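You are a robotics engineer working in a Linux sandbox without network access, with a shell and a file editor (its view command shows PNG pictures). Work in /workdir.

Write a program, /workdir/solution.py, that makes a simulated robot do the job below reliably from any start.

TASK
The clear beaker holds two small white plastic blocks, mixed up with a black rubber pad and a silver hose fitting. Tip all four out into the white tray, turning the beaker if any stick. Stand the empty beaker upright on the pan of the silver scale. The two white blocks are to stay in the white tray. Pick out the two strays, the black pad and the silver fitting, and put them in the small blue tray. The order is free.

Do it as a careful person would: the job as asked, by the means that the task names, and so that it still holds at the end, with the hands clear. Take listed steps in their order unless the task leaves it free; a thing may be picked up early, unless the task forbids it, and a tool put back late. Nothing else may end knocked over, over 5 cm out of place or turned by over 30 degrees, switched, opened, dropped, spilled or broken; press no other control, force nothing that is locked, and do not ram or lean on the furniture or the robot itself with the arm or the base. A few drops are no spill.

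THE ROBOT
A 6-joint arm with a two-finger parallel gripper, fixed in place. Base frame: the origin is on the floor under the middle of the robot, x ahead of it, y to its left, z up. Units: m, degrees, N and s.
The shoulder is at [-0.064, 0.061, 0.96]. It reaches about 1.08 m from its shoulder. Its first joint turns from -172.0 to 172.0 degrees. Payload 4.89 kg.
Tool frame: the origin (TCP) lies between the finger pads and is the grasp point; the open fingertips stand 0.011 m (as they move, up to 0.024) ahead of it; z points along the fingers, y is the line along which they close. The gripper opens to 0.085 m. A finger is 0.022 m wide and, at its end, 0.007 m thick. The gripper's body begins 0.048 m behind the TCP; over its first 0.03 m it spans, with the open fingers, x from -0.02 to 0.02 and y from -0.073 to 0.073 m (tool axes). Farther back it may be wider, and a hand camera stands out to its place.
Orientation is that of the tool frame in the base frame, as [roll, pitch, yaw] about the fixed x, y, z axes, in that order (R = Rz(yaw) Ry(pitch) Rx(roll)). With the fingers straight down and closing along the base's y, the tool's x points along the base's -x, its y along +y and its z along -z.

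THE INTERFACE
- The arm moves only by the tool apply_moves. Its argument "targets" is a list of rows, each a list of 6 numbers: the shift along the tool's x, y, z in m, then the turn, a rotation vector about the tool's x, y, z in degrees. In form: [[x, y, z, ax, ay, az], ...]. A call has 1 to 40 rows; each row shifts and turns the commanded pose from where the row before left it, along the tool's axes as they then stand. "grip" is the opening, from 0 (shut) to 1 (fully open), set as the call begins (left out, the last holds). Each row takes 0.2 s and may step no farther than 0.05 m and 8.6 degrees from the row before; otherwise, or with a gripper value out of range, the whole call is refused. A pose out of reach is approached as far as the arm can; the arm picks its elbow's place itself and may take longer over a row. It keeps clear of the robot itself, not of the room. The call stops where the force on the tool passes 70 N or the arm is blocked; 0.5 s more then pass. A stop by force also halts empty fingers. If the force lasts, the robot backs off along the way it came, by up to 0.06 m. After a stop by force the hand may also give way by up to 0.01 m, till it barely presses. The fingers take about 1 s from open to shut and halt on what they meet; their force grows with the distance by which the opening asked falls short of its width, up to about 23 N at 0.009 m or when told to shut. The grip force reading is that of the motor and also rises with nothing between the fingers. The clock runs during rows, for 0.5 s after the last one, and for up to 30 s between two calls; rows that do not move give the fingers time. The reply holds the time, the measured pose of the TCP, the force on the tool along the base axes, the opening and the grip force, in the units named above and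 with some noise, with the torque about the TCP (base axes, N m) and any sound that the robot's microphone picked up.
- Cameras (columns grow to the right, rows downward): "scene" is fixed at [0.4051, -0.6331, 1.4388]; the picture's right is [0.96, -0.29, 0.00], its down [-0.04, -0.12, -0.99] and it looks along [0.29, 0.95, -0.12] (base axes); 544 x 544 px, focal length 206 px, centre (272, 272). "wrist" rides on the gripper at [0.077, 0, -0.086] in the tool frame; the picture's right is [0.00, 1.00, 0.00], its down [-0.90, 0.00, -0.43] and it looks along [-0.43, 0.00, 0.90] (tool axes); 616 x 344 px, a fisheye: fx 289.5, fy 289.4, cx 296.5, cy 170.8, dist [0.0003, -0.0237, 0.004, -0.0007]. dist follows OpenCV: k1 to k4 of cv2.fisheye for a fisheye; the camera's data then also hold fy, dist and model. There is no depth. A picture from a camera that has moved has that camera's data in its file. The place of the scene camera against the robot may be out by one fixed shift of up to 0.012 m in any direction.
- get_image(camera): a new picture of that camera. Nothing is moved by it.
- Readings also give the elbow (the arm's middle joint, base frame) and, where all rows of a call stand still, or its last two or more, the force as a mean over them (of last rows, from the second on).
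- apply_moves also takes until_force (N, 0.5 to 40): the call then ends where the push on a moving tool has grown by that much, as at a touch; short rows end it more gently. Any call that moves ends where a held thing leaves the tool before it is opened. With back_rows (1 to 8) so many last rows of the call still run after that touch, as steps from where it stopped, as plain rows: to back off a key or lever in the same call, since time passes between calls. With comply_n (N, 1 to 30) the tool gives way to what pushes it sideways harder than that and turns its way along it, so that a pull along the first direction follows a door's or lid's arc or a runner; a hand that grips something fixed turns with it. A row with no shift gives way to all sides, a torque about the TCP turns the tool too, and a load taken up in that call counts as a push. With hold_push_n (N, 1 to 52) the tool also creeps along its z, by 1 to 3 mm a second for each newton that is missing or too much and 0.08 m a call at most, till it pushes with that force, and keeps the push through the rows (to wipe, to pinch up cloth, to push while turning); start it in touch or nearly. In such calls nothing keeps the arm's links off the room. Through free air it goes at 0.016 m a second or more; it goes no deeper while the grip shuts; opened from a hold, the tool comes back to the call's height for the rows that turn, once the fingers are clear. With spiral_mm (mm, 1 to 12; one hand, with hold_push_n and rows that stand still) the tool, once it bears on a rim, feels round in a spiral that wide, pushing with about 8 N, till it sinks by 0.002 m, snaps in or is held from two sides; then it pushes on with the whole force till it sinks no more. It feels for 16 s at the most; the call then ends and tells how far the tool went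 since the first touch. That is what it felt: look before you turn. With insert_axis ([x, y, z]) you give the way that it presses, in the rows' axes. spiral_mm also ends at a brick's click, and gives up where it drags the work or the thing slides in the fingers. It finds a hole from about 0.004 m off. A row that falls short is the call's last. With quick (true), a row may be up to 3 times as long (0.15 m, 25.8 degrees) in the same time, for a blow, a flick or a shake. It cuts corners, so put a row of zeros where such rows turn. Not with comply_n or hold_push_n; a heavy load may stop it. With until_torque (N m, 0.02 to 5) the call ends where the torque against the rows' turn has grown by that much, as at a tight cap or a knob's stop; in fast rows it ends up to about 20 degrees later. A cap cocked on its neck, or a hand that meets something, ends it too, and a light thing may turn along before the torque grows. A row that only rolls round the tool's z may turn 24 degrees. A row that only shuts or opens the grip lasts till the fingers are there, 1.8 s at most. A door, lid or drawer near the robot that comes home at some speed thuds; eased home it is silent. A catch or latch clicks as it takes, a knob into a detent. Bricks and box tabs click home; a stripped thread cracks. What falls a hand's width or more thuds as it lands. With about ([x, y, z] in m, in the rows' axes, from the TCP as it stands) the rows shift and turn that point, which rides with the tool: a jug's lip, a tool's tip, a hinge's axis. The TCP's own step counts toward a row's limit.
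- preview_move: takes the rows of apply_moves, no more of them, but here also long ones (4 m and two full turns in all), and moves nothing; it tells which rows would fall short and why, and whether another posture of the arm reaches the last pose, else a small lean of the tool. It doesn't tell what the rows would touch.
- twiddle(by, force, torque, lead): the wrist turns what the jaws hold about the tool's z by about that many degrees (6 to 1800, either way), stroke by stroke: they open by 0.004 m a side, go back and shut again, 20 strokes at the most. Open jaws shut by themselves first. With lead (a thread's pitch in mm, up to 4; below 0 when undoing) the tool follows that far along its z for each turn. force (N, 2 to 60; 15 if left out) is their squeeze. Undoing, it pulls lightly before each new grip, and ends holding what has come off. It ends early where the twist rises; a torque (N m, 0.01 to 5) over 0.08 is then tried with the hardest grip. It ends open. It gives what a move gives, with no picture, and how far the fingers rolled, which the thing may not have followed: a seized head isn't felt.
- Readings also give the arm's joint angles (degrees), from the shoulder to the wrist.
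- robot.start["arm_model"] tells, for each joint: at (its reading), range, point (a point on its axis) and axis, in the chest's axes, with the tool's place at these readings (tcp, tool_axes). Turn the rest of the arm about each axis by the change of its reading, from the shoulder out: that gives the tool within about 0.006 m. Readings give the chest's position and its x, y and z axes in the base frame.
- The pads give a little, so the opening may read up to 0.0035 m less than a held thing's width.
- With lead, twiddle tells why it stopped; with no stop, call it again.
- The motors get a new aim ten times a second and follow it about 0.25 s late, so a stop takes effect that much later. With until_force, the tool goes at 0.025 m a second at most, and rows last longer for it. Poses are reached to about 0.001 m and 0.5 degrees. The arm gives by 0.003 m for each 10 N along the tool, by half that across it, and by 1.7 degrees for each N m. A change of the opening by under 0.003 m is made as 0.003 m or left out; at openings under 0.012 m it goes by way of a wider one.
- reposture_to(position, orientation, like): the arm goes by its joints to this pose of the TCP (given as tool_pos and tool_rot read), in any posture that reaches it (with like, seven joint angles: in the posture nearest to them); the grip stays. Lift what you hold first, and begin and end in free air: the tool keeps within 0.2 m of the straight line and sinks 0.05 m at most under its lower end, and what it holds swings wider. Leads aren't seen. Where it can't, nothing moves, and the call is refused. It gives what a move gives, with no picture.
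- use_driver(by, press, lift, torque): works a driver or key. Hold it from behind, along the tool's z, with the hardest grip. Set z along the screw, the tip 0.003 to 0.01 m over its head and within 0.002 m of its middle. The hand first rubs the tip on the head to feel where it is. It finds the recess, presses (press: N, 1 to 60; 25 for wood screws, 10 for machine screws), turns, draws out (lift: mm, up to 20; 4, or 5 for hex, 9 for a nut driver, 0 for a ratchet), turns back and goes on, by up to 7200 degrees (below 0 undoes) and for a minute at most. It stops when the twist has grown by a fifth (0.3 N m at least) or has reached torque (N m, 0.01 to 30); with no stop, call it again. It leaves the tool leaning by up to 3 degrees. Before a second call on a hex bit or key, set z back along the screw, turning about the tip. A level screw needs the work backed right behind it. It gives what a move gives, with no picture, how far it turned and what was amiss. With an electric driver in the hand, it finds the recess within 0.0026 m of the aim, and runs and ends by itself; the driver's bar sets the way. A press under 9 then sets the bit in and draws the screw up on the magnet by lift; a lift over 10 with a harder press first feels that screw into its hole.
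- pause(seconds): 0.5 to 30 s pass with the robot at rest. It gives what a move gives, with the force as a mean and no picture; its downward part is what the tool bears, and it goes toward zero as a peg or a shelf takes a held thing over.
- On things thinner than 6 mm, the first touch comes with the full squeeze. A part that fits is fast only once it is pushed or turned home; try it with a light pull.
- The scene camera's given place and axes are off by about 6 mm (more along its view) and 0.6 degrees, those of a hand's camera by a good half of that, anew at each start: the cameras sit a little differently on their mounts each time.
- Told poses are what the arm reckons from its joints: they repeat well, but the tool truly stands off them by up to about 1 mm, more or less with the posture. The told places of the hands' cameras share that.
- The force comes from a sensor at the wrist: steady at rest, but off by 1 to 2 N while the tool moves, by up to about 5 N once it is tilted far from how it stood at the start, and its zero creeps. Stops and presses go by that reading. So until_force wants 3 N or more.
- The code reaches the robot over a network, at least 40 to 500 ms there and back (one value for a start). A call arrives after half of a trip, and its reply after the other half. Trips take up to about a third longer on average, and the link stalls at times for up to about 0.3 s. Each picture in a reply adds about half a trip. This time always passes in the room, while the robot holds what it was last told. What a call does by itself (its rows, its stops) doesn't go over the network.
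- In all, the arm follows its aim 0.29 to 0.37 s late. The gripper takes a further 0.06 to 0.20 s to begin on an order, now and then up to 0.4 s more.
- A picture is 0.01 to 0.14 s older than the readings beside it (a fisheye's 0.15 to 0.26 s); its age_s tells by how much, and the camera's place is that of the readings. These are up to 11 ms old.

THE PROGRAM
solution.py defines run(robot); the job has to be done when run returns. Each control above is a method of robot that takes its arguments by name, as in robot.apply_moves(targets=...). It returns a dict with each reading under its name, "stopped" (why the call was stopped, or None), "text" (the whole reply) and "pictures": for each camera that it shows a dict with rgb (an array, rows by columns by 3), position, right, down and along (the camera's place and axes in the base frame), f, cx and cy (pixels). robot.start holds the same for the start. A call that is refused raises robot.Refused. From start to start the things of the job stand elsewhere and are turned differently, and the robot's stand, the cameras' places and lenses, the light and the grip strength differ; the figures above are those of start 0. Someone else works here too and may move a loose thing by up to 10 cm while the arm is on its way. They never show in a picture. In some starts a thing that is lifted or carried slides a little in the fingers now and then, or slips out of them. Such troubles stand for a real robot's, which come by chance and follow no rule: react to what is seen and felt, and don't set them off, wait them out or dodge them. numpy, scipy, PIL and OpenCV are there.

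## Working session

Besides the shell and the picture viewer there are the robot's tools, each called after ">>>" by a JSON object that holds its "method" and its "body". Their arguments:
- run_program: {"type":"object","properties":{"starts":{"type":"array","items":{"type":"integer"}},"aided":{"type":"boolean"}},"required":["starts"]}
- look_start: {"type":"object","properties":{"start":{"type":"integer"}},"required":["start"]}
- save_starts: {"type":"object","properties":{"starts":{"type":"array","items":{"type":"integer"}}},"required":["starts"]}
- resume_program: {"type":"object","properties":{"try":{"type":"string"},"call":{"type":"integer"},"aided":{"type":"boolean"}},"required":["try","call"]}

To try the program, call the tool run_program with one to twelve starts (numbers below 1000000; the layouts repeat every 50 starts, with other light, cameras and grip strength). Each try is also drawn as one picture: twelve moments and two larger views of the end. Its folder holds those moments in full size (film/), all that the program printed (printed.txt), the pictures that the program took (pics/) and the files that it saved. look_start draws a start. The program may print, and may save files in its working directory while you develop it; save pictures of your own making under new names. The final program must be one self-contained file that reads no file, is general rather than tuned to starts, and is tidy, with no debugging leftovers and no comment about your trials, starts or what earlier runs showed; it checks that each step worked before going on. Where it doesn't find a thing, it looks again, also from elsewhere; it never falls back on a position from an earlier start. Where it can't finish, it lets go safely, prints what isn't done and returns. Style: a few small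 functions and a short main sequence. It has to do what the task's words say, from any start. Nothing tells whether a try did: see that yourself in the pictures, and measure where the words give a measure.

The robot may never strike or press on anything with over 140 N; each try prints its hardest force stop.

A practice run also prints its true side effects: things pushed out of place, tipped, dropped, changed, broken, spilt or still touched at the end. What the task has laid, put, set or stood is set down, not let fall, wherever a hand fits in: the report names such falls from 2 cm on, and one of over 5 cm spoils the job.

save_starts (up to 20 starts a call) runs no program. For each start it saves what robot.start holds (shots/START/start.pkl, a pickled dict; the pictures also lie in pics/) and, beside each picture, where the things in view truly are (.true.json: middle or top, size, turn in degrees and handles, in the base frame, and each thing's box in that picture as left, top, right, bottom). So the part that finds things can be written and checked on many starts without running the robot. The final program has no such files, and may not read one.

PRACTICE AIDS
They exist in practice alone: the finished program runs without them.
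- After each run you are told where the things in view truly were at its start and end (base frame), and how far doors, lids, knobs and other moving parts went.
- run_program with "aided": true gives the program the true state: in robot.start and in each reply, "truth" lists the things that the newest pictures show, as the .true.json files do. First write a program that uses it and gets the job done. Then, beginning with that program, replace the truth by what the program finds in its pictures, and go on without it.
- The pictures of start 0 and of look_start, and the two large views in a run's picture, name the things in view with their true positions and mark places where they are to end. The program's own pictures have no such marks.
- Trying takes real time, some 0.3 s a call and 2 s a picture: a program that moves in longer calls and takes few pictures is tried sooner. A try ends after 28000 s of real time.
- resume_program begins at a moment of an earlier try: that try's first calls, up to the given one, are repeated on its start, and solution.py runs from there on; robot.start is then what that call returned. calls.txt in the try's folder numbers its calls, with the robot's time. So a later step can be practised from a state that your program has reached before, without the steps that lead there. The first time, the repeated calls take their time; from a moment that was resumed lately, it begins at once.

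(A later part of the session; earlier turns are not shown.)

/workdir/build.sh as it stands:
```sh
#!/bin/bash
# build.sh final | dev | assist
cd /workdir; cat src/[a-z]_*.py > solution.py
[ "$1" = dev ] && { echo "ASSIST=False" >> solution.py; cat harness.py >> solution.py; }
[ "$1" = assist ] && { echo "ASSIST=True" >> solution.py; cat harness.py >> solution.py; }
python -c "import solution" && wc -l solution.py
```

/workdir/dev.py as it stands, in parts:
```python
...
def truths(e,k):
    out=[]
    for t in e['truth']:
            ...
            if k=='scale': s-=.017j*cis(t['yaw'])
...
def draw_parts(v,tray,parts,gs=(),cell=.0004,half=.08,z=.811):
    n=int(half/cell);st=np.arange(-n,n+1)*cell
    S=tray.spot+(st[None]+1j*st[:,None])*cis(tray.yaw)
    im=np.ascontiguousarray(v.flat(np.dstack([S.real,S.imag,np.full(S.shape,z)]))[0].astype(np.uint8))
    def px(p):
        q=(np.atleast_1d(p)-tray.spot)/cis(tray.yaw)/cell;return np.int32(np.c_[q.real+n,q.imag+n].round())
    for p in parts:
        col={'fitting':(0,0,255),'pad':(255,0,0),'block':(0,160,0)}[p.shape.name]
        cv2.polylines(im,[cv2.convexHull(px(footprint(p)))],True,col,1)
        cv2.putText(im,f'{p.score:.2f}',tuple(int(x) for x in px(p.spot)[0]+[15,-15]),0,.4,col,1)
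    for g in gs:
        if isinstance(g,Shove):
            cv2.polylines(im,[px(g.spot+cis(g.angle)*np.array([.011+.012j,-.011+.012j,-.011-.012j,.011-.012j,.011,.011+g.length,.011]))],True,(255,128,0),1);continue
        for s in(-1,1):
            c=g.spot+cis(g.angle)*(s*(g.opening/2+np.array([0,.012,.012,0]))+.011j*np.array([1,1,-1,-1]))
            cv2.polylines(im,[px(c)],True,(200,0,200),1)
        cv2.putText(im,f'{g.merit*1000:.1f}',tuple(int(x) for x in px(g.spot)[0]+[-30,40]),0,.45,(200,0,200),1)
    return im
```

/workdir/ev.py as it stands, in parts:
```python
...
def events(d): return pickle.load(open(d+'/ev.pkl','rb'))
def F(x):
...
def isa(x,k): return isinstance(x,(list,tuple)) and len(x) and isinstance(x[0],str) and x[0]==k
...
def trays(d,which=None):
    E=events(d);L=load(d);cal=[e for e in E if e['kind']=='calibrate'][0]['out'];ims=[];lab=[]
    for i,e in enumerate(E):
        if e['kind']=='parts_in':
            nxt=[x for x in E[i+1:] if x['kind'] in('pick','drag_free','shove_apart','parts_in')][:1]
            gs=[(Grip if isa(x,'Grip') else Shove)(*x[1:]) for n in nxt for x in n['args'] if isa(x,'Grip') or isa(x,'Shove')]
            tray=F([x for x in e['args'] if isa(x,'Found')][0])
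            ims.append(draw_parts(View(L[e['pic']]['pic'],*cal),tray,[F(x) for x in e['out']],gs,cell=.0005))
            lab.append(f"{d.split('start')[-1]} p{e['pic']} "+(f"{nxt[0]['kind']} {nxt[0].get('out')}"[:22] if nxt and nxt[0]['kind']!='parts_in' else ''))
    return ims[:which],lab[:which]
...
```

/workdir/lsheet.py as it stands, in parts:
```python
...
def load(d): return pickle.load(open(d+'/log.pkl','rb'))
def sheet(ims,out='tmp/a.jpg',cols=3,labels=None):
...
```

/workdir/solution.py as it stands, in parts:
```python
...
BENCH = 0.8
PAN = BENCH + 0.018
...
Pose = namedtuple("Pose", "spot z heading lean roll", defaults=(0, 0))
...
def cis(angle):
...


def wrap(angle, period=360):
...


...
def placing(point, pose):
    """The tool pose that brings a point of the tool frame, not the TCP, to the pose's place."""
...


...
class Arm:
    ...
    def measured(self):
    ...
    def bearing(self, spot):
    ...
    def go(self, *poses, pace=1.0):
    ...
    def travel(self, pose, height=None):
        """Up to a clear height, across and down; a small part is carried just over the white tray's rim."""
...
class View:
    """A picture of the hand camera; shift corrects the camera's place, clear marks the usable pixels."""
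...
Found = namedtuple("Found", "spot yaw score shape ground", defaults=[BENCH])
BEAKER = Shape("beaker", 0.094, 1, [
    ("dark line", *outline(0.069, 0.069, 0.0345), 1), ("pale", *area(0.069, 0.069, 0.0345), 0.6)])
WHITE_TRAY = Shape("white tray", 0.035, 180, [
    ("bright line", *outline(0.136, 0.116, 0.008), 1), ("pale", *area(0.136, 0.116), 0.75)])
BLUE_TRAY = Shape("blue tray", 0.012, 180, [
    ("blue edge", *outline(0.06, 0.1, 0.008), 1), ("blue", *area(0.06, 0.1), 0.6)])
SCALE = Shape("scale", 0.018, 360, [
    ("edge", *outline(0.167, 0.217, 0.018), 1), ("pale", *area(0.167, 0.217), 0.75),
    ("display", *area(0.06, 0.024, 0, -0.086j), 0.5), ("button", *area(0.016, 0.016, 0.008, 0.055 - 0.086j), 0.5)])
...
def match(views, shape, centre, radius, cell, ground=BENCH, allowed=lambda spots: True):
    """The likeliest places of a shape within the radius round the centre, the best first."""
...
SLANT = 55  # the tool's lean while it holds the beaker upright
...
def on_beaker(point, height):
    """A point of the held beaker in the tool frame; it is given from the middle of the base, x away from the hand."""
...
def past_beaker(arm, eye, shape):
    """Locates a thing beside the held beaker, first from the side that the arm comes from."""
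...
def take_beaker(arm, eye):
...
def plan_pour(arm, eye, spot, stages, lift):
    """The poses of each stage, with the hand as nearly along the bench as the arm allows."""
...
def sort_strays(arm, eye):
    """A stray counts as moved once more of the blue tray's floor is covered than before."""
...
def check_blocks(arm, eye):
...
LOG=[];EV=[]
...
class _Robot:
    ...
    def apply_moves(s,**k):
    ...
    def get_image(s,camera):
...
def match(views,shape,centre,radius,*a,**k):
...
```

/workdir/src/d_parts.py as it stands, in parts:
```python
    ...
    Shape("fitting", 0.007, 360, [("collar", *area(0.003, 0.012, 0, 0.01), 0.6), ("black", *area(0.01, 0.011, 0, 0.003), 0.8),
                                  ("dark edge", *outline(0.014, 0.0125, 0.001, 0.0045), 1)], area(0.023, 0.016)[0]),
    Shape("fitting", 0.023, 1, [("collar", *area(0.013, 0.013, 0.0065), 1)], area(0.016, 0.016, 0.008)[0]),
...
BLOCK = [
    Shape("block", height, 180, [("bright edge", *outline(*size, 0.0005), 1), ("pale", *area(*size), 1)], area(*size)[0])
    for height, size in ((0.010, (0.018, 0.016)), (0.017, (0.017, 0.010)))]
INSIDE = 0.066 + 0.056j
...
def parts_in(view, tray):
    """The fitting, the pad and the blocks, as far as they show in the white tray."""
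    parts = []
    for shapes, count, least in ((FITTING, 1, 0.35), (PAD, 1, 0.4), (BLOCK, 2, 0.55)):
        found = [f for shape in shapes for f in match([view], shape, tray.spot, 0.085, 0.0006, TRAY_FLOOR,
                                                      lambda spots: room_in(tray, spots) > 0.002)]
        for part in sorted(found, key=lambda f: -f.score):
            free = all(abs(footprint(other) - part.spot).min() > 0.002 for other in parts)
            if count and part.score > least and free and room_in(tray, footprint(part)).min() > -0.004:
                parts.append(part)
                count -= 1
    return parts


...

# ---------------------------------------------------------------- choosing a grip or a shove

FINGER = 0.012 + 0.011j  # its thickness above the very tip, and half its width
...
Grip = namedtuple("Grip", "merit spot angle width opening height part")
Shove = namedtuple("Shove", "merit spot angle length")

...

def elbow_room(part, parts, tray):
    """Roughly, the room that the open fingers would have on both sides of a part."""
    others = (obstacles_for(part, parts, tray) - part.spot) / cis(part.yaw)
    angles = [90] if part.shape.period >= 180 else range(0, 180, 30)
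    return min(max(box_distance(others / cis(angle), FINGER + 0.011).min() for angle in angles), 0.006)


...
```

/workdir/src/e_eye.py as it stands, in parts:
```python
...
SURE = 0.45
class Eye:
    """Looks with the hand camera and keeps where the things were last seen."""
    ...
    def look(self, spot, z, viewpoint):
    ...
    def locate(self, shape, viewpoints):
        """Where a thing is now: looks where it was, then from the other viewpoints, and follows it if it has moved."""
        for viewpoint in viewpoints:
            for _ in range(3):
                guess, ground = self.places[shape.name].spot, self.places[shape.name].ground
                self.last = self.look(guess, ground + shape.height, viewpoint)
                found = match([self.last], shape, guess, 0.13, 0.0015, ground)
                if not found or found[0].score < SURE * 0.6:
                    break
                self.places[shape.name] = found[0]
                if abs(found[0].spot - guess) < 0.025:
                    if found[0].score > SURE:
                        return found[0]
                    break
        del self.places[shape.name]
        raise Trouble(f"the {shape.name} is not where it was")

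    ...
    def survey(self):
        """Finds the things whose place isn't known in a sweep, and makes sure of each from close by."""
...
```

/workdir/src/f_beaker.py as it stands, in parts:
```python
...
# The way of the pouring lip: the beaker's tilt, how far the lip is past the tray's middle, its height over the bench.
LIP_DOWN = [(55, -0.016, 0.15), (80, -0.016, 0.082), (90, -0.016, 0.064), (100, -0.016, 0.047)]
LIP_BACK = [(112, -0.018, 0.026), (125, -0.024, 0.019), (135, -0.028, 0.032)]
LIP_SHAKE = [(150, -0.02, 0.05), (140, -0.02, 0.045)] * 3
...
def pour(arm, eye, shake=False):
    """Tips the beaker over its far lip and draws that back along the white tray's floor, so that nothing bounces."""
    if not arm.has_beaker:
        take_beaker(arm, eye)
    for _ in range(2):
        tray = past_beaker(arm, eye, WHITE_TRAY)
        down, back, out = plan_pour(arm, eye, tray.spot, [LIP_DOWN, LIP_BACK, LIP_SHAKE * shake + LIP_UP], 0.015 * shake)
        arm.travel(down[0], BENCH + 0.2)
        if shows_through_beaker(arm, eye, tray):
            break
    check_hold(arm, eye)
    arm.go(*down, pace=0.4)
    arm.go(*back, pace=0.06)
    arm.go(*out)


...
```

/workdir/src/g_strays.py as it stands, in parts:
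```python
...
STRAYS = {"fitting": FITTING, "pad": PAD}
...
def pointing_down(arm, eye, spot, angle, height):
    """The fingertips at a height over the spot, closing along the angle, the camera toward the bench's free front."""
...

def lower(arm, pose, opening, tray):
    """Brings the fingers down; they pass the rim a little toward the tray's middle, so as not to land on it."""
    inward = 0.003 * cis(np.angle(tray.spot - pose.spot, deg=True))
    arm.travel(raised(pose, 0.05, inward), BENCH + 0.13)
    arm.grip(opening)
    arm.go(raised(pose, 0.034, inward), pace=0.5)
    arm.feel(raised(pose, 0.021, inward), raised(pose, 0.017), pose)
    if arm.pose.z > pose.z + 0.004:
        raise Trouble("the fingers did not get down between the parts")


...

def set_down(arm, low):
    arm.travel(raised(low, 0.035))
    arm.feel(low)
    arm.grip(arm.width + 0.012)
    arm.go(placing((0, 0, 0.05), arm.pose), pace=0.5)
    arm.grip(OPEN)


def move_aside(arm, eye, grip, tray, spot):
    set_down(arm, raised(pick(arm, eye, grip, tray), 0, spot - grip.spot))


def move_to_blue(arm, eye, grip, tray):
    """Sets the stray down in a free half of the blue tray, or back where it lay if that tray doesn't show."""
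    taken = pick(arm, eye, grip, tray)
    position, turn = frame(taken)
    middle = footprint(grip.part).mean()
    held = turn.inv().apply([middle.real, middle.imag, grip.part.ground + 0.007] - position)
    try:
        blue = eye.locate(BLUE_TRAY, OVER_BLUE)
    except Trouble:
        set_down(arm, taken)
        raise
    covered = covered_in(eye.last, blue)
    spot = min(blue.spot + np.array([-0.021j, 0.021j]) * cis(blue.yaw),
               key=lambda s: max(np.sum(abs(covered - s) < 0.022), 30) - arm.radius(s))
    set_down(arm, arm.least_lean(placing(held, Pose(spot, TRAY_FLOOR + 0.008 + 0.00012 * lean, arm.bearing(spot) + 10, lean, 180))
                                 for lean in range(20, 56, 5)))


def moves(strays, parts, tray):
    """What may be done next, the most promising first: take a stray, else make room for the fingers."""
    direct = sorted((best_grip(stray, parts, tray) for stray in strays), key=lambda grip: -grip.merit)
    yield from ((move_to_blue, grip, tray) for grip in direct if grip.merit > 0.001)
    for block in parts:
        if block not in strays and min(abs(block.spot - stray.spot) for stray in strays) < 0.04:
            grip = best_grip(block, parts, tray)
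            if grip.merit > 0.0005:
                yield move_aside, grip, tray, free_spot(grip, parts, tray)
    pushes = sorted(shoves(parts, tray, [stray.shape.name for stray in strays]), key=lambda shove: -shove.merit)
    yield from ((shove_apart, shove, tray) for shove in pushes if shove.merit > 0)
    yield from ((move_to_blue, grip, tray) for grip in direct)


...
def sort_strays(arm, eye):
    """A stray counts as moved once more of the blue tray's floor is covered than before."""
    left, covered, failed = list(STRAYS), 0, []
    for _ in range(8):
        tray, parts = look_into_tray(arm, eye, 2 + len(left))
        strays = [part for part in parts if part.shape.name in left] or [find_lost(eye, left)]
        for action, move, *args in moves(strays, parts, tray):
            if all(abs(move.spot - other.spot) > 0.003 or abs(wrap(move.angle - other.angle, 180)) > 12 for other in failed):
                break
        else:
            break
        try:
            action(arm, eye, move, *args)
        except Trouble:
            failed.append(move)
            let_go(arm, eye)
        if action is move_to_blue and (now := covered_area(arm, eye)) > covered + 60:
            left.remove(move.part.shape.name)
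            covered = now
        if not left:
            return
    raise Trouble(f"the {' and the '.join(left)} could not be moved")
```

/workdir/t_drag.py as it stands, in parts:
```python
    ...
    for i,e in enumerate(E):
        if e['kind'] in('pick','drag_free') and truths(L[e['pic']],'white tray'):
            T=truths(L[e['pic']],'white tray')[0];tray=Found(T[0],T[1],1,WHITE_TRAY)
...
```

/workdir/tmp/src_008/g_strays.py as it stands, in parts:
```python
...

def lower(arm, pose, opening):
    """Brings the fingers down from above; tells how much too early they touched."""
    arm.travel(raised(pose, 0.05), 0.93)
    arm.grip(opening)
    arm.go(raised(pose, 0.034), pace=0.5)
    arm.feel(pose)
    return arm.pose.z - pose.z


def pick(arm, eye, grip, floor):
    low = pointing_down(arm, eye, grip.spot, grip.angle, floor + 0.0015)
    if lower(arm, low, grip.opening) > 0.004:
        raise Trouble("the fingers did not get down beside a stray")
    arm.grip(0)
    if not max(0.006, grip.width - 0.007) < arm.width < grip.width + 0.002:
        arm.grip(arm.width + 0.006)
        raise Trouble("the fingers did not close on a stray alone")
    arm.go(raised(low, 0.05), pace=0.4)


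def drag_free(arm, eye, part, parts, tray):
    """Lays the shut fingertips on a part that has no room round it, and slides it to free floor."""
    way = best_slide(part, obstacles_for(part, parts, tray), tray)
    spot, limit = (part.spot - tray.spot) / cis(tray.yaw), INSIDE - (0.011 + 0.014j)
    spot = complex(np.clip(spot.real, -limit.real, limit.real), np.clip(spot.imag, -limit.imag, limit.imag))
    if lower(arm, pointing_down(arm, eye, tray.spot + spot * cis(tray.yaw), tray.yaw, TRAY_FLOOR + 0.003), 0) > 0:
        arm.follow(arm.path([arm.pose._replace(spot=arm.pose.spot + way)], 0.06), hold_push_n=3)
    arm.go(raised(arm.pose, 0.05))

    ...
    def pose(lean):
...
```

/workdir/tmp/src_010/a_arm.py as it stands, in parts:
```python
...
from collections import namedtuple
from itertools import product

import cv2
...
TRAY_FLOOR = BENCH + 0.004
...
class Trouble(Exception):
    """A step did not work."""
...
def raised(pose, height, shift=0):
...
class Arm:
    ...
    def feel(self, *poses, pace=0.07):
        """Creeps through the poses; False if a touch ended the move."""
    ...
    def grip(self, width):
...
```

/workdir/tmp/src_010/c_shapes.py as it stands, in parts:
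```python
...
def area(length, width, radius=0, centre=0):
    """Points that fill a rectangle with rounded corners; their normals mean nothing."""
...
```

```bash
cd /workdir && python - <<'E'
def sub(f,a,b,n=1):
    s=open(f).read();assert s.count(a)>=1,(f,a);open(f,'w').write(s.replace(a,b) if n==0 else s.replace(a,b,n))
sub('src/e_eye.py','''        for viewpoint in viewpoints:
            for _ in range(3):
                guess, ground = self.places[shape.name].spot, self.places[shape.name].ground
                self.last = self.look(guess, ground + shape.height, viewpoint)
                found = match([self.last], shape, guess, 0.13, 0.0015, ground)
                if not found or found[0].score < SURE * 0.6:
                    break
                self.places[shape.name] = found[0]
                if abs(found[0].spot - guess) < 0.025:
                    if found[0].score > SURE:
                        return found[0]
                    break
        del self.places[shape.name]
        raise''','''        guess = self.places.pop(shape.name)
        for viewpoint in viewpoints:
            for _ in range(3):
                self.last = self.look(guess.spot, guess.ground + shape.height, viewpoint)
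                found = match([self.last], shape, guess.spot, 0.13, 0.0015, guess.ground)
                if not found or found[0].score < SURE * 0.6:
                    break
                moved, guess = abs(found[0].spot - guess.spot) > 0.025, found[0]
                if not moved and guess.score > SURE:
                    self.places[shape.name] = guess
                    return guess
                if not moved:
                    break
        raise''')
E
cat > probe.py <<'E'

def _probe(robot):
    arm=Arm(robot);eye=Eye(arm);eye.survey();take_beaker(arm,eye)
    tray=past_beaker(arm,eye,WHITE_TRAY)
    T=[(55,-.016,.15),(80,-.016,.082),(90,-.016,.064),(100,-.016,.047),(112,-.018,.026),(125,-.024,.019),(135,-.028,.032)]
    A=np.array(T);tl=[55,70,80,85,90,95,100,*np.arange(103,135,1.5)]
    st=plan_pour(arm,eye,tray.spot,[T],0)[0];h=st[0].heading
    for k,t in enumerate(tl):
        p=placing(on_beaker(.035,.095),Pose(tray.spot+np.interp(t,A[:,0],A[:,1])*cis(h),BENCH+np.interp(t,A[:,0],A[:,2]),h,SLANT-t))
        arm.travel(p,BENCH+.2) if k==0 else arm.go(p,pace=.4 if t<=100 else .06)
        robot.get_image(camera='wrist');LOG[-1]['tilt']=t;LOG[-1]['h']=h;LOG[-1]['tray']=tray.spot
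_run=_probe
E
./build.sh dev; cat probe.py >> solution.py
```

```text
972 solution.py
```

>>> {"method": "run_program", "body": {"starts": [0,18,19], "aided": true}}

```text
start 0: the program ran to its end; ended at 155 s after 107 calls; force stops 0; side effects: beaker tipped; beaker is still touched; picture: runs/014_start0/film.png
truly, at the start (base frame, m): lab beaker middle [0.37, 0.375, 0.847], turned 14.0 degrees; weighing tray middle [0.636, 0.187, 0.817], turned -90.0 degrees; bench scale pan top [0.528, 0.57, 0.818], turned -45.0 degrees; weighing tray top [0.636, 0.187, 0.804], turned -90.0 degrees; spacer tray middle [0.871, -0.007, 0.807], turned -43.0 degrees; parts bin middle [-0.092, 0.785, 1.093], turned 135.0 degrees
truly, at the end (base frame, m): lab beaker middle [0.607, 0.213, 0.889], turned 128.0 degrees; weighing tray middle [0.636, 0.187, 0.817], turned -90.0 degrees; bench scale pan top [0.528, 0.57, 0.818], turned -45.0 degrees; guide block middle [0.672, 0.239, 0.812], turned -93.0 degrees; weighing tray top [0.636, 0.187, 0.804], turned -90.0 degrees; spacer tray middle [0.871, -0.007, 0.807], turned -43.0 degrees; print button middle [0.743, 0.4, 0.89], slid to -0.0 (shut 0.0, open 0.004); printer switch middle [0.708, 0.446, 0.895], turned to 60.0 degrees (shut 0.0, open 60.0); emergency stop button middle [0.965, 0.194, 0.878], slid to 0.0 (shut 0.0, open 0.008); bench scale middle [0.515, 0.557, 0.809], turned -45.0 degrees
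truly, parts that move: bench scale tare button slides from 0 (shut) to 2 (open) mm: -0 at the start, -0 to -0 on the way, -0 at the end; emergency stop button slides from 0 (shut) to 8 (open) mm: 0 at the start, 0 to 0 on the way, 0 at the end; tester power switch turns from 0 (shut) to 60 (open) degrees: 60 at the start, 60 to 60 on the way, 60 at the end; start button slides from 0 (shut) to 4 (open) mm: -0 at the start, -0 to -0 on the way, -0 at the end; reset button slides from 0 (shut) to 4 (open) mm: -0 at the start, -0 to -0 on the way, -0 at the end; mode dial turns from 0 (shut) to 120 (open) degrees: 0 at the start, 0 to 0 on the way, 0 at the end; alcohol dispenser dish slides from 0 (shut) to 12 (open) mm: -0 at the start, -0 to -0 on the way, -0 at the end; printer switch turns from 0 (shut) to 60 (open) degrees: 60 at the start, 60 to 60 on the way, 60 at the end

start 18: the program ran to its end; ended at 181 s after 107 calls; force stops 0; side effects: beaker tipped; beaker is still touched; picture: runs/014_start18/film.png
truly, at the start (base frame, m): lab beaker middle [0.554, 0.17, 0.847], turned 62.0 degrees; weighing tray middle [0.735, -0.028, 0.817], turned 24.0 degrees; bench scale pan top [0.594, 0.577, 0.818], turned -45.0 degrees; guide block middle [0.554, 0.158, 0.809], turned 62.0 degrees; weighing tray top [0.735, -0.028, 0.804], turned 24.0 degrees; guide block middle [0.538, 0.176, 0.809], turned 62.0 degrees; spare clamp pad middle [0.546, 0.191, 0.819], turned 62.0 degrees; spacer tray middle [0.894, 0.054, 0.807], turned 54.0 degrees; hose fitting middle [0.568, 0.179, 0.815], turned 62.0 degrees; tester power switch middle [0.8, 0.303, 0.864], turned to 60.0 degrees (shut 0.0, open 60.0); print button middle [0.743,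 0.4, 0.89], slid to -0.0 (shut 0.0, open 0.004); mode dial middle [0.849, 0.255, 0.864], turned to 0.0 degrees (shut 0.0, open 120.0); reset button middle [0.884, 0.184, 0.86], slid to -0.0 (shut 0.0, open 0.004); printer switch middle [0.708, 0.446, 0.895], turned to 60.0 degrees (shut 0.0, open 60.0)
truly, at the end (base frame, m): lab beaker middle [0.717, 0.005, 0.891], turned 38.0 degrees; weighing tray middle [0.735, -0.028, 0.817], turned 24.0 degrees; bench scale pan top [0.594, 0.577, 0.818], turned -45.0 degrees; guide block middle [0.703, -0.043, 0.809], turned 117.0 degrees; spacer tray middle [0.894, 0.054, 0.807], turned 54.0 degrees; reset button middle [0.884, 0.184, 0.86], slid to -0.0 (shut 0.0, open 0.004); start button middle [0.925, 0.143, 0.86], slid to -0.0 (shut 0.0, open 0.004); mode dial middle [0.849, 0.255, 0.864], turned to 0.0 degrees (shut 0.0, open 120.0); emergency stop button middle [0.965, 0.194, 0.878], slid to 0.0 (shut 0.0, open 0.008); tester power switch middle [0.8, 0.303, 0.864], turned to 60.0 degrees (shut 0.0, open 60.0); relay tray middle [1.089, 0.0, 0.809], turned 135.0 degrees; print button middle [0.743, 0.4, 0.89], slid to -0.0 (shut 0.0, open 0.004)
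truly, parts that move: tester power switch turns from 0 (shut) to 60 (open) degrees: 60 at the start, 60 to 60 on the way, 60 at the end; print button slides from 0 (shut) to 4 (open) mm: -0 at the start, -0 to -0 on the way, -0 at the end; mode dial turns from 0 (shut) to 120 (open) degrees: 0 at the start, 0 to 0 on the way, 0 at the end; reset button slides from 0 (shut) to 4 (open) mm: -0 at the start, -0 to -0 on the way, -0 at the end; printer switch turns from 0 (shut) to 60 (open) degrees: 60 at the start, 60 to 60 on the way, 60 at the end; emergency stop button slides from 0 (shut) to 8 (open) mm: 0 at the start, 0 to 0 on the way, 0 at the end; start button slides from 0 (shut) to 4 (open) mm: -0 at the start, -0 to -0 on the way, -0 at the end; alcohol dispenser dish slides from 0 (shut) to 12 (open) mm: -0 at the start, -0 to -0 on the way, -0 at the end

start 19: the program ran to its end; ended at 173 s after 109 calls; force stops 0; side effects: beaker tipped; beaker is still touched; picture: runs/014_start19/film.png
truly, at the start (base frame, m): lab beaker middle [0.435, 0.228, 0.847], turned 121.0 degrees; weighing tray middle [0.795, -0.078, 0.817], turned -55.0 degrees; bench scale pan top [0.607, 0.508, 0.818], turned -45.0 degrees; weighing tray top [0.795, -0.078, 0.804], turned -55.0 degrees; spacer tray middle [0.96, -0.014, 0.807], turned -141.0 degrees; parts bin middle [-0.021, 0.714, 1.093], turned 135.0 degrees
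truly, at the end (base frame, m): lab beaker middle [0.785, -0.04, 0.889], turned -22.0 degrees; weighing tray middle [0.795, -0.079, 0.817], turned -55.0 degrees; bench scale pan top [0.607, 0.508, 0.818], turned -45.0 degrees; guide block middle [0.792, -0.077, 0.813], turned 11.0 degrees; guide block middle [0.775, -0.083, 0.813], turned 105.0 degrees; spacer tray middle [0.96, -0.014, 0.807], turned -141.0 degrees; reset button middle [0.955, 0.113, 0.86], slid to -0.0 (shut 0.0, open 0.004); start button middle [0.996, 0.072, 0.86], slid to -0.0 (shut 0.0, open 0.004); mode dial middle [0.919, 0.184, 0.864], turned to 0.0 degrees (shut 0.0, open 120.0); tester power switch middle [0.871, 0.232, 0.864], turned to 60.0 degrees (shut 0.0, open 60.0); emergency stop button middle [1.036, 0.124, 0.878], slid to 0.0 (shut 0.0, open 0.008); relay tray middle [1.16, -0.071, 0.809], turned 135.0 degrees; print button middle [0.814, 0.329, 0.89], slid to -0.0 (shut 0.0, open 0.004); plug-in relay middle [1.188, -0.078, 0.81], turned 135.0 degrees; printer switch middle [0.779, 0.375, 0.895], turned to 60.0 degrees (shut 0.0, open 60.0)
truly, parts that move: bench scale tare button slides from 0 (shut) to 2 (open) mm: -0 at the start, -0 to -0 on the way, -0 at the end; emergency stop button slides from 0 (shut) to 8 (open) mm: 0 at the start, 0 to 0 on the way, 0 at the end; mode dial turns from 0 (shut) to 120 (open) degrees: 0 at the start, 0 to 0 on the way, 0 at the end; tester power switch turns from 0 (shut) to 60 (open) degrees: 60 at the start, 60 to 60 on the way, 60 at the end; printer switch turns from 0 (shut) to 60 (open) degrees: 60 at the start, 60 to 60 on the way, 60 at the end; start button slides from 0 (shut) to 4 (open) mm: -0 at the start, -0 to -0 on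 the way, -0 at the end; reset button slides from 0 (shut) to 4 (open) mm: -0 at the start, -0 to -0 on the way, -0 at the end; print button slides from 0 (shut) to 4 (open) mm: -0 at the start, -0 to -0 on the way, -0 at the end
```

```bash
cd /workdir && cat > t_pour.py <<'E'
from ev import *
ims=[];lab=[]
for d in sys.argv[1:]:
    L=[e for e in load(d) if 'tilt' in e];print(d);prev=''
    for e in L:
        o=''
        for k in('fitting','pad','block'):
            for t in truths(e,k):
                q=(t[0]-e['tray'])/cis(e['h'])*1000;o+=f" {k[0]}({q.real:.0f},{q.imag:.0f},{(t[2]-.804)*1000:.0f})"
        if o: print(e['tilt'],o)
    for e in L[4::3][:8]: ims.append(e['pic']['rgb'][40:300,170:430]);lab.append(e['tilt'])
sheet(ims,'tmp/a.jpg',8,lab)
E
python t_pour.py runs/014_*
```

```text
runs/014_start0
106.0  b(-10,64,8)
107.5  b(-10,64,8)
109.0  b(-10,64,8)
110.5  b(-10,64,8)
112.0  b(-10,64,8)
113.5  b(-10,64,8)
115.0  b(-10,64,8)
116.5  b(-10,64,8)
118.0  b(-10,64,8)
119.5  b(-10,64,8)
121.0  b(-10,64,8)
122.5  b(-10,64,8)
124.0  b(-10,64,8)
125.5  b(-10,64,8)
127.0  b(-10,64,8)
128.5  b(-10,64,8)
130.0  b(-10,64,8)
131.5  b(-10,64,8)
133.0  b(-10,64,8)
134.5  b(-10,64,8)
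runs/014_start18
113.5  b(-1,-37,5)
115.0  b(-1,-37,5)
116.5  b(-1,-37,5)
118.0  b(-1,-37,5)
119.5  b(-1,-37,5)
121.0  b(-1,-37,5)
122.5  b(-1,-37,5)
124.0  b(-1,-37,5)
125.5  b(-1,-37,5)
127.0  b(-1,-37,5)
128.5  b(-1,-37,5)
130.0  b(-1,-37,5)
131.5  b(-1,-37,5)
133.0  b(-1,-37,5)
134.5  b(-1,-37,5)
runs/014_start19
116.5  b(-0,-19,9)
118.0  b(-3,-1,9) b(-0,-19,9)
119.5  b(-3,-1,9) b(-0,-19,9)
121.0  b(-3,-1,9) b(-0,-19,9)
122.5  b(-3,-1,9) b(-0,-19,9)
124.0  b(-3,-1,9) b(-0,-19,9)
125.5  b(-3,-1,9) b(-0,-19,9)
127.0  b(-3,-1,9) b(-0,-19,9)
128.5  b(-3,-1,9) b(-0,-19,9)
130.0  b(-3,-1,9) b(-0,-19,9)
131.5  b(-3,-1,9) b(-0,-19,9)
133.0  b(-3,-1,9) b(-0,-19,9)
134.5  b(-3,-1,9) b(-0,-19,9)
```

View /workdir/tmp/a.jpg

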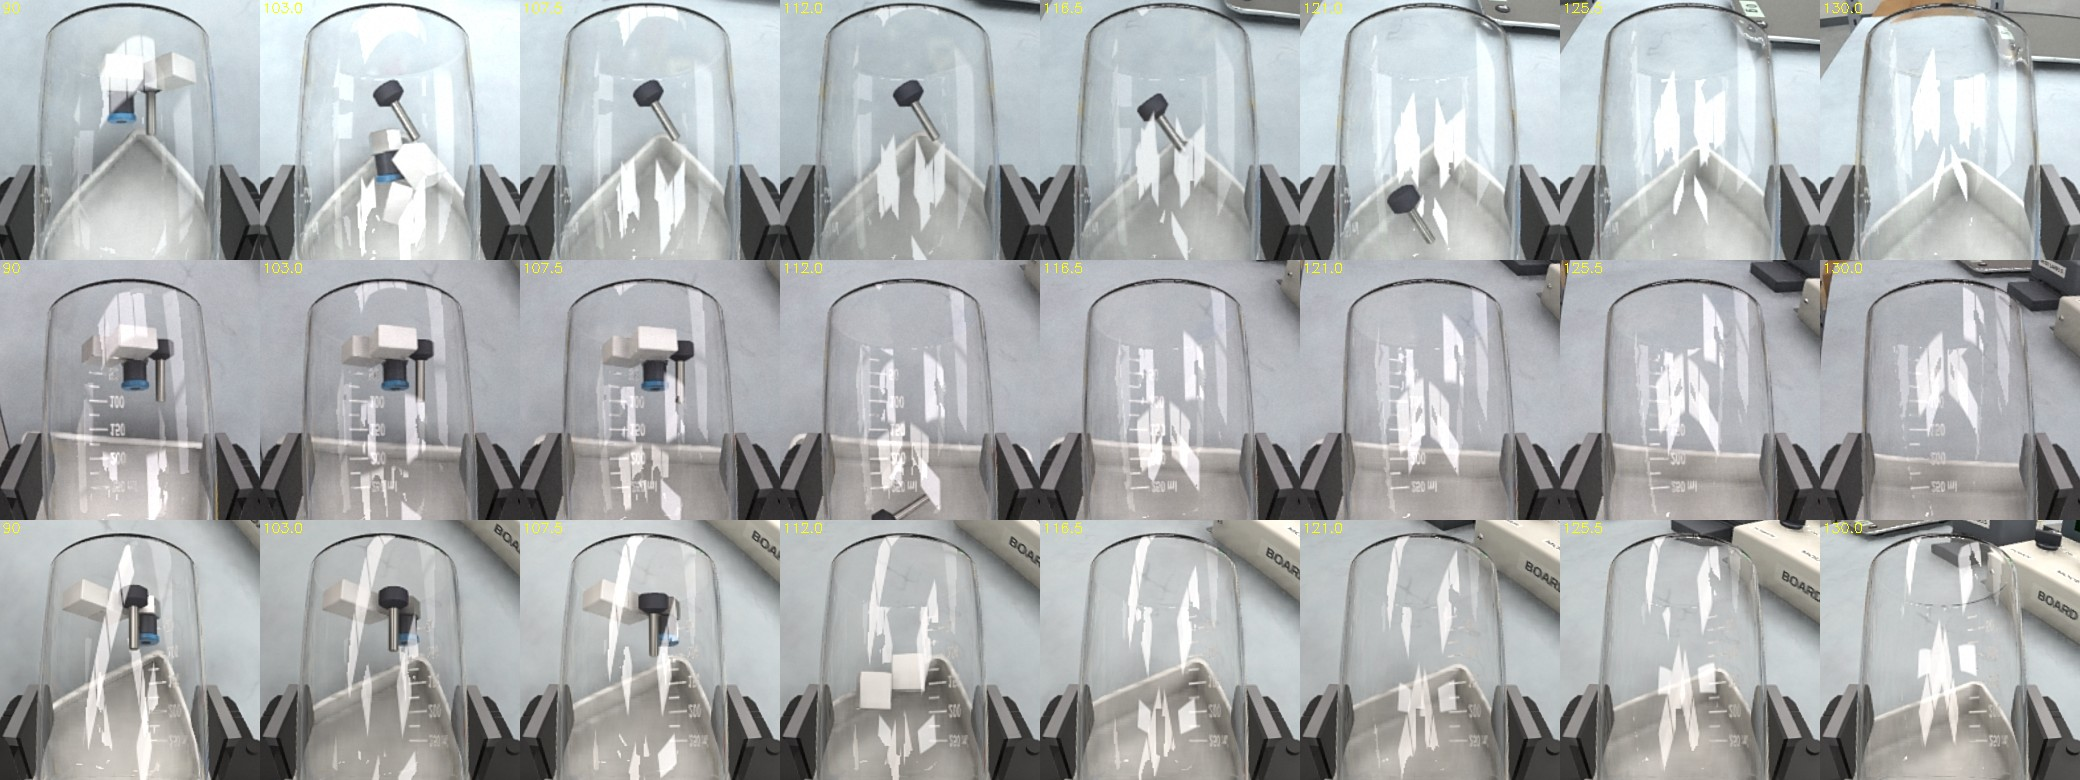

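```bash
cd /workdir; sed -i "s/e\['kind'\] in('pick','drag_free')/e['kind'] in('drag_free',)/" t_drag.py; python t_drag.py runs/007_* runs/008_* 2>&1 | head -40; python - <<'E'
import json,glob
names={}
for f in glob.glob('/workdir/shots/*/pics/*.true.json'):
    j=json.load(open(f));j=j if isinstance(j,list) else j.get('things',j)
    for t in j: names.setdefault(t['name'],[]).append(t)
print({k:(len(v),v[0].get('size')) for k,v in names.items()})
E
```

```text
007_start0 drag wall 2.5/2.4 tipz 14.1 traymoved 0 fitting7 way 29 off-axis -151 moved 30
007_start0 drag wall 10.3/3.3 tipz 14.1 traymoved 0 fitting7 way 29 off-axis 30 moved 30
007_start0 drag wall 2.7/2.7 tipz 14.1 traymoved 0 fitting7 way 30 off-axis -151 moved 30
007_start0 drag wall 10.3/3.3 tipz 14.0 traymoved 0 fitting7 way 29 off-axis 45 moved 30
007_start0 drag wall 4.9/4.8 tipz 14.0 traymoved 0 fitting7 way 29 off-axis -133 moved 31
007_start0 drag wall 10.5/3.5 tipz 13.9 traymoved 0 fitting7 way 29 off-axis 29 moved 30
007_start20 drag wall 2.4/-3.4 tipz 14.4 traymoved 1 pad6 way 30 off-axis 1 moved 0
008_start1 drag wall 3.2/3.1 tipz 14.1 traymoved 0 pad9 way 25 off-axis 60 moved 21
008_start1 drag wall 9.2/9.2 tipz 14.7 traymoved 13 pad6 way 49 off-axis 1 moved 16
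008_start1 drag wall 8.8/8.8 tipz 14.7 traymoved 25 pad6 way 49 off-axis 1 moved 29
008_start1 drag wall 8.7/8.7 tipz 14.7 traymoved 1 pad6 way 48 off-axis 0 moved 2
008_start1 drag wall 8.2/8.2 tipz 14.7 traymoved 5 pad6 way 50 off-axis 0 moved 9
008_start13 drag wall 7.9/7.9 tipz 14.0 traymoved 1 fitting7 way 15 off-axis -90 moved 1
008_start13 drag wall 6.3/6.3 tipz 14.1 traymoved 1 fitting7 way 14 off-axis -78 moved 8
008_start13 drag wall 9.3/9.3 tipz 18.2 traymoved 0 pad6 way 35 off-axis -30 moved 2
008_start13 drag wall 10.8/10.8 tipz 17.9 traymoved 3 pad6 way 34 off-axis -46 moved 3
008_start13 drag wall 12.0/12.0 tipz 18.0 traymoved 1 pad6 way 35 off-axis -44 moved 3
008_start13 drag wall 11.1/11.0 tipz 18.2 traymoved 0 pad6 way 49 off-axis -31 moved 7
008_start36 drag wall 9.2/8.6 tipz 14.9 traymoved 0 fitting7 way 25 off-axis 150 moved 26
008_start5 drag wall 14.0/7.0 tipz 14.1 traymoved 1 fitting7 way 50 off-axis 15 moved 49
008_start5 drag wall 34.9/34.9 tipz 14.0 traymoved 0 fitting7 way 15 off-axis -1 moved 15
008_start5 drag wall 43.2/38.5 tipz 13.5 traymoved 0 fitting7 way 14 off-axis -2 moved 15
008_start5 drag wall 33.8/26.8 tipz 14.1 traymoved 0 fitting7 way 15 off-axis 178 moved 15
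008_start5 drag wall 41.5/38.0 tipz 14.1 traymoved 0
008_start7 drag wall 9.3/9.3 tipz 14.1 traymoved 6 fitting7 way 51 off-axis -0 moved 9
008_start7 drag wall 9.3/9.2 tipz 14.0 traymoved 6 fitting7 way 50 off-axis -15 moved 8
008_start7 drag wall 11.2/11.2 tipz 14.1 traymoved 11 fitting7 way 49 off-axis 1 moved 12
008_start7 drag wall 12.3/12.2 tipz 14.2 traymoved 12 fitting7 way 49 off-axis -0 moved 14
008_start7 drag wall 14.6/14.5 tipz 13.9 traymoved 9 fitting7 way 49 off-axis 0 moved 10
008_start7 drag wall 16.2/16.1 tipz 14.1 traymoved 9 fitting7 way 50 off-axis -0 moved 11
{'lab beaker': (80, [0.075, 0.071, 0.095]), 'weighing tray': (160, [0.14, 0.12, 0.035]), 'bench scale pan': (80, [0.146, 0.14]), 'guide block': (36, [0.018, 0.016, 0.01]), 'spare clamp pad': (12, [0.014, 0.014, 0.03]), 'spacer tray': (80, [0.06, 0.1, 0.015]), 'hose fitting': (22, [0.016, 0.014, 0.023]), 'bench scale tare button': (32, None), 'printer switch': (18, None), 'print button': (16, None), 'bench scale': (10, [0.17, 0.22, 0.018]), 'tester power switch': (20, None), 'mode dial': (12, None), 'label roll': (4, [0.067, 0.067, 0.042]), 'antistatic brush': (2, [0.095, 0.036, 0.034]), 'parts bin': (6, [0.152, 0.23, 0.125]), 'start button': (4, None), 'reset button': (4, None), 'emergency stop button': (2, None)}
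```

```bash
cd /workdir && cat > resume.py <<'E'

# ---- resume harness: RES=(dir, function)
def _resume(robot):
    import os
    E=pickle.load(open('/workdir/runs/'+RES+'/ev.pkl','rb'))
    arm=Arm.__new__(Arm);arm.robot=robot;arm.column=.06+0j;arm.shoulder=.96
    arm.reading=robot.apply_moves(targets=[[0]*6])
    p,R=arm.measured();s=complex(p[0],p[1]);h,b,r=R.as_euler('ZYZ',degrees=True);lean=180-b;j=arm.reading['joint angles']
    if lean<1: h=arm.bearing(s);r=h+j[-1]-j[0]
    else: h=arm.bearing(s)+wrap(h-arm.bearing(s));g=h+j[-1]-j[0];r=g+wrap(r-g)
    arm.pose=Pose(s,p[2],h,lean,r)
    eye=Eye(arm);eye.shift,eye.clear=[e for e in E if e['kind']=='calibrate'][0]['out']
    EV.append(dict(kind='calibrate',out=(eye.shift,eye.clear),args=[],pic=0,at=''))
    eye.earlier=[View(e['pic'],eye.shift,eye.clear) for e in pickle.load(open('/workdir/runs/'+RES+'/log.pkl','rb')) if e['tag']=='fan']
    for sh in(BEAKER,WHITE_TRAY,BLUE_TRAY,SCALE):
        m=[e for e in E if e['kind']=='match' and e['name']==sh.name and e['nviews']==1 and e['out'] and e['out'][0][2]>.35 and e['pic']<=PIC][-1]
        eye.places[sh.name]=Found(*m['out'][0],sh,PAN if sh is BEAKER else BENCH)
    TEST(arm,eye)
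_run=_resume
E
cat > mkres.py <<'E'
# mkres.py RUN [k] [testfile]: solution.py that resumes at the k-th parts_in picture; prints the call number
import sys,pickle,subprocess,re
run=sys.argv[1];k=int(sys.argv[2]) if len(sys.argv)>2 else 0
E=pickle.load(open(f'runs/{run}/ev.pkl','rb'));L=pickle.load(open(f'runs/{run}/log.pkl','rb'))
pic=[e for e in E if e['kind']=='parts_in'][k]['pic']
lines=[l for l in open(f'runs/{run}/calls.txt') if 'get_image' in l]
subprocess.run(['./build.sh','dev'])
test=open(sys.argv[3]).read() if len(sys.argv)>3 else 'def TEST(arm,eye):\n    sort_strays(arm,eye);check_blocks(arm,eye);print("done")\n'
open('solution.py','a').write(f'\nRES={run!r};PIC={pic}\n'+test+open('resume.py').read())
print(lines[pic].strip()[:60])
E
head -3 runs/008_start7/calls.txt; python ev.py p runs/008_start7 2>&1 | tail -3 | cut -c1-200; python - <<'E'
from ev import *
d='runs/008_start7';E=events(d);L=load(d);cal=[e for e in E if e['kind']=='calibrate'][0]['out'];ims=[]
for i,e in enumerate(E):
    if e['kind']=='parts_in':
        tray=F([x for x in e['args'] if isa(x,'Found')][0]);ims.append(draw_parts(View(L[e['pic']]['pic'],*cal),tray,[F(x) for x in e['out']],cell=.0005))
    if e['kind']=='move' and 'drag' in e['at'] and e['opt']: print(len(ims),e['opt'],e['tool_pos'],e['ft_force'],(e['stopped'] or '')[:50])
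sheet(ims[:10],'tmp/a.jpg',5)
E
```

```text
1 0.9 s apply_moves
2 4.4 s apply_moves
3 5.3 s apply_moves
    g=[f"{x[7][4]} merit{x[1]*1000:.1f} w{x[4]*1000:.0f} o{x[5]*1000:.0f}" for x in e['args'] if isa(x,'Grip')]
          ~^^^
IndexError: tuple index out of range
1 {'grip': 0.0} [0.8489, -0.1877, 0.8801] [-0.2, -1.0, 0.3] 
1 {'until_force': 4} [0.8497, -0.1879, 0.8416] [0.8, 0.4, 2.1] stopped in row 13: the force on the tool changed b
1 {'hold_push_n': 3} [0.8773, -0.1452, 0.8345] [-0.4, -0.1, 0.8] 
2 {'grip': 0.0} [0.8491, -0.1793, 0.8809] [0.3, -0.1, 0.7] 
2 {'until_force': 4} [0.8496, -0.1796, 0.8415] [0.4, 0.1, 1.6] stopped in row 12: the force on the tool changed b
2 {'hold_push_n': 3} [0.8861, -0.1451, 0.8358] [0.7, -0.7, 0.6] 
3 {'grip': 0.0} [0.8554, -0.1736, 0.88] [-0.3, -0.1, 0.7] 
3 {'until_force': 4} [0.8558, -0.1742, 0.8416] [0.3, 0.6, 2.1] stopped in row 12: the force on the tool changed b
3 {'hold_push_n': 3} [0.8842, -0.1337, 0.8389] [-0.1, -0.1, 0.6] 
5 {'grip': 0.0} [0.867, -0.1696, 0.8806] [-0.2, 0.0, 0.3] 
5 {'until_force': 4} [0.8678, -0.1695, 0.8417] [0.0, 0.1, 1.4] stopped in row 12: the force on the tool changed b
5 {'hold_push_n': 3} [0.8922, -0.1269, 0.8388] [-0.1, -0.4, -0.2] 
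7 {'grip': 0.0} [0.8759, -0.1578, 0.88] [0.2, -0.1, 0.2] 
7 {'until_force': 4} [0.8756, -0.1578, 0.8414] [0.2, -0.2, 0.9] stopped in row 13: the force on the tool changed b
7 {'hold_push_n': 3} [0.9011, -0.1158, 0.8378] [-0.2, -0.2, 0.6] 
9 {'grip': 0.0} [0.8833, -0.1512, 0.8805] [0.3, 0.0, 0.4] 
9 {'until_force': 4} [0.8837, -0.1512, 0.8416] [0.0, 0.1, 1.4] stopped in row 12: the force on the tool changed b
9 {'hold_push_n': 3} [0.8987, -0.103, 0.8368] [0.1, -0.4, 0.1] 
```

View /workdir/tmp/a.jpg

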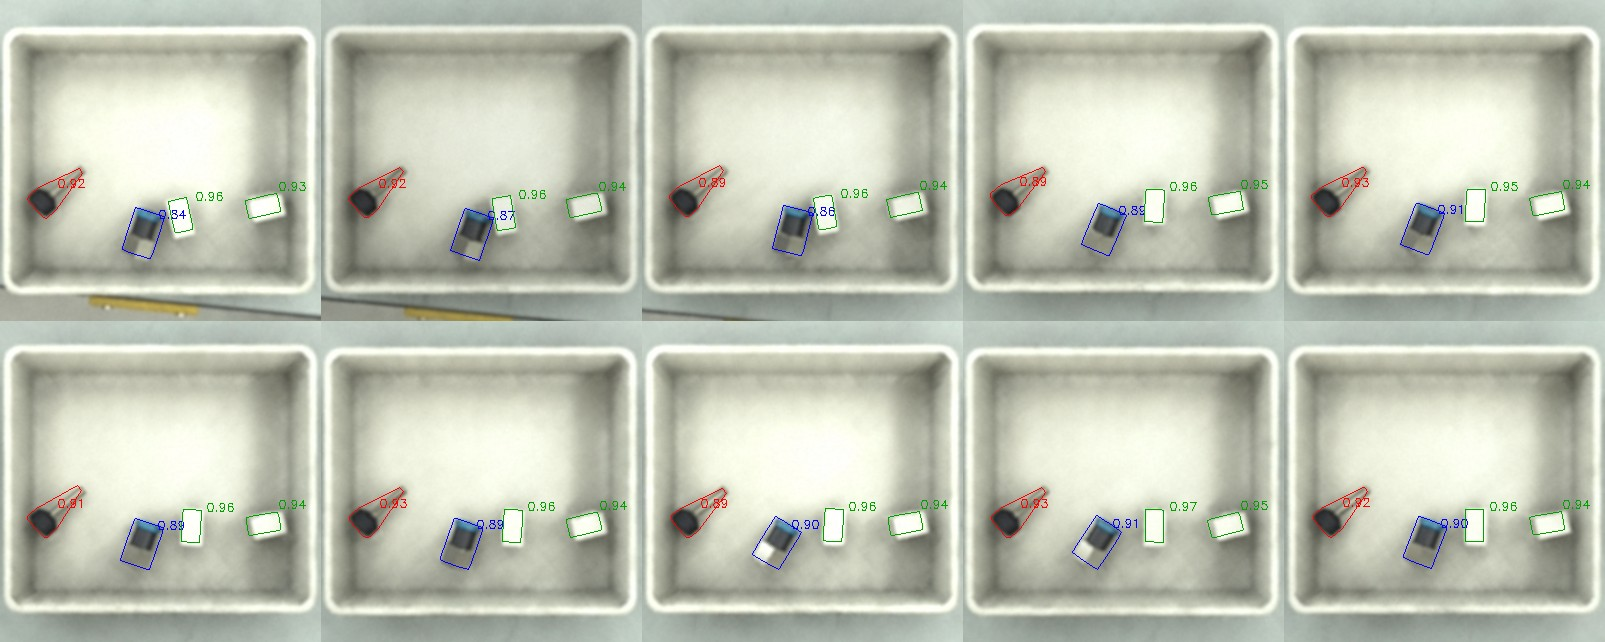

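```bash
cd /workdir && cp -r src tmp/src_013 && python - <<'E'
def sub(f,a,b,n=1):
    s=open(f).read();assert s.count(a)>=1,(f,a);open(f,'w').write(s.replace(a,b) if n==0 else s.replace(a,b,n))
f='src/d_parts.py';s=open(f).read()
s=s[:s.index('def elbow_room')]+'''def drags(part, tray):
    """Ways to draw a part toward the tray's middle by its top, with the shut fingertips clear of the walls."""
    local, limit = (part.spot - tray.spot) / cis(tray.yaw), INSIDE - FINGER - 0.002 - 0.002j
    clipped = complex(np.clip(local.real, -limit.real, limit.real), np.clip(local.imag, -limit.imag, limit.imag))
    along_wall = tray.yaw + 90 * (INSIDE.real - abs(local.real) < INSIDE.imag - abs(local.imag))
    for turn in (0, 35, -35):
        yield Drag(tray.spot + clipped * cis(tray.yaw), np.angle(tray.spot - part.spot, deg=True) + turn, along_wall)
'''
s=s.replace('Shove = namedtuple("Shove", "merit spot angle length")','Drag = namedtuple("Drag", "spot angle closing")').replace('a grip or a shove','a grip or a drag')
s=s.replace('(BLOCK, 2, 0.55)','(BLOCK, 2, 0.77)').replace('area(0.023, 0.016)[0]','area(0.0235, 0.0165)[0]')
open(f,'w').write(s)
sub('src/a_arm.py','from itertools import product\n','')
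f='src/g_strays.py';s=open(f).read()
a=s.index('def lower');b=s.index('def set_down')
s=s[:a]+'''def lower(arm, pose, opening):
    """Brings the fingers down into the tray; False if they touched something on the way."""
    arm.travel(raised(pose, 0.05), BENCH + 0.13)
    arm.grip(opening)
    arm.go(raised(pose, 0.034), pace=0.5)
    return arm.feel(pose) or arm.pose.z < pose.z + 0.004


def drag_free(arm, eye, drag):
    """Lays the shut fingertips lightly on a part, and slides, rolls or topples it away from the wall."""
    if not lower(arm, pointing_down(arm, eye, drag.spot, drag.closing, TRAY_FLOOR + 0.003), 0):
        arm.feel(raised(arm.pose, -0.0002), raised(arm.pose, -0.0005, 0.022 * cis(drag.angle)))
    arm.go(raised(arm.pose, 0.05), pace=0.5)


def pick(arm, eye, grip):
    low = pointing_down(arm, eye, grip.spot, grip.angle, grip.part.ground + grip.height)
    if not lower(arm, low, grip.opening):
        raise Trouble("the fingers did not get down between the parts")
    arm.grip(0)
    if not grip.width - 0.008 < arm.width < max(grip.width, 0.005) + 0.0013:
        arm.grip(arm.width + 0.006)
        raise Trouble("the fingers did not close on one part alone")
    arm.go(raised(low, 0.043), pace=0.4)
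    return low


'''+s[b:]
s=s.replace('def move_aside(arm, eye, grip, tray, spot):\n    set_down(arm, raised(pick(arm, eye, grip, tray), 0','def move_aside(arm, eye, grip, spot):\n    set_down(arm, raised(pick(arm, eye, grip), 0')
s=s.replace('def move_to_blue(arm, eye, grip, tray):','def move_to_blue(arm, eye, grip):').replace('taken = pick(arm, eye, grip, tray)','taken = pick(arm, eye, grip)')
s=s.replace('(move_to_blue, grip, tray)','(move_to_blue, grip)').replace('yield move_aside, grip, tray, free','yield move_aside, grip, free')
a=s.index('    pushes = sorted');b=s.index('    yield from ((move_to_blue, grip) for grip in direct)\n')
s=s[:a]+'    yield from ((drag_free, drag) for turn in zip(*(drags(stray, tray) for stray in strays)) for drag in turn)\n'+s[b:]
s=s.replace('left, covered, failed = list(STRAYS), 0, []','left, covered, tried = list(STRAYS), 0, []').replace('for other in failed','for other in tried')
s=s.replace('''        try:
            action(arm, eye, move, *args)
        except Trouble:
            failed.append(move)
''','''        tried.append(move)
        try:
            action(arm, eye, move, *args)
        except Trouble:
''')
open(f,'w').write(s)
f='src/f_beaker.py';s=open(f).read()
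s=s.replace('(80, -0.016, 0.082), (90, -0.016, 0.064), (100, -0.016, 0.047)]','(80, -0.016, 0.075), (90, -0.016, 0.053), (100, -0.016, 0.033)]').replace('(112, -0.018, 0.026)','(112, -0.018, 0.024)').replace('0.015 * shake','0.018 * shake')
open(f,'w').write(s)
for f in('harness.py','ev.py','dev.py'):
    s=open(f).read().replace('Shove','Drag');open(f,'w').write(s)
sub('ev.py','''g+=[f"merit{x[1]*1000:.1f} l{x[4]*1000:.0f}" for x in e['args'] if isa(x,'Drag')]''','''g+=["drag" for x in e['args'] if isa(x,'Drag')]''')
s=open('dev.py').read();a=s.index("            cv2.polylines(im,[px(g.spot+cis(g.angle)*np.array([.011+.012j");b=s.index("        for s in(-1,1):")
s=s[:a]+"            cv2.polylines(im,[px(g.spot+cis(g.closing)*np.array([.007+.011j,-.007+.011j,-.007-.011j,.007-.011j]))],True,(255,128,0),1);cv2.polylines(im,[px(g.spot+cis(g.angle)*np.array([0,.022]))],False,(255,128,0),1);continue\n"+s[b:]
open('dev.py','w').write(s)
sub('ev.py','''f"{nxt[0]['kind']} {nxt[0].get('out')}"[:22]''','''f"{nxt[0]['kind']} {nxt[0].get('out') if isinstance(nxt[0].get('out'),str) else ''}"[:42]''')
E
python mkres.py 013_start0 3
```

```text
938 solution.py
117 276.2 s get_image
```

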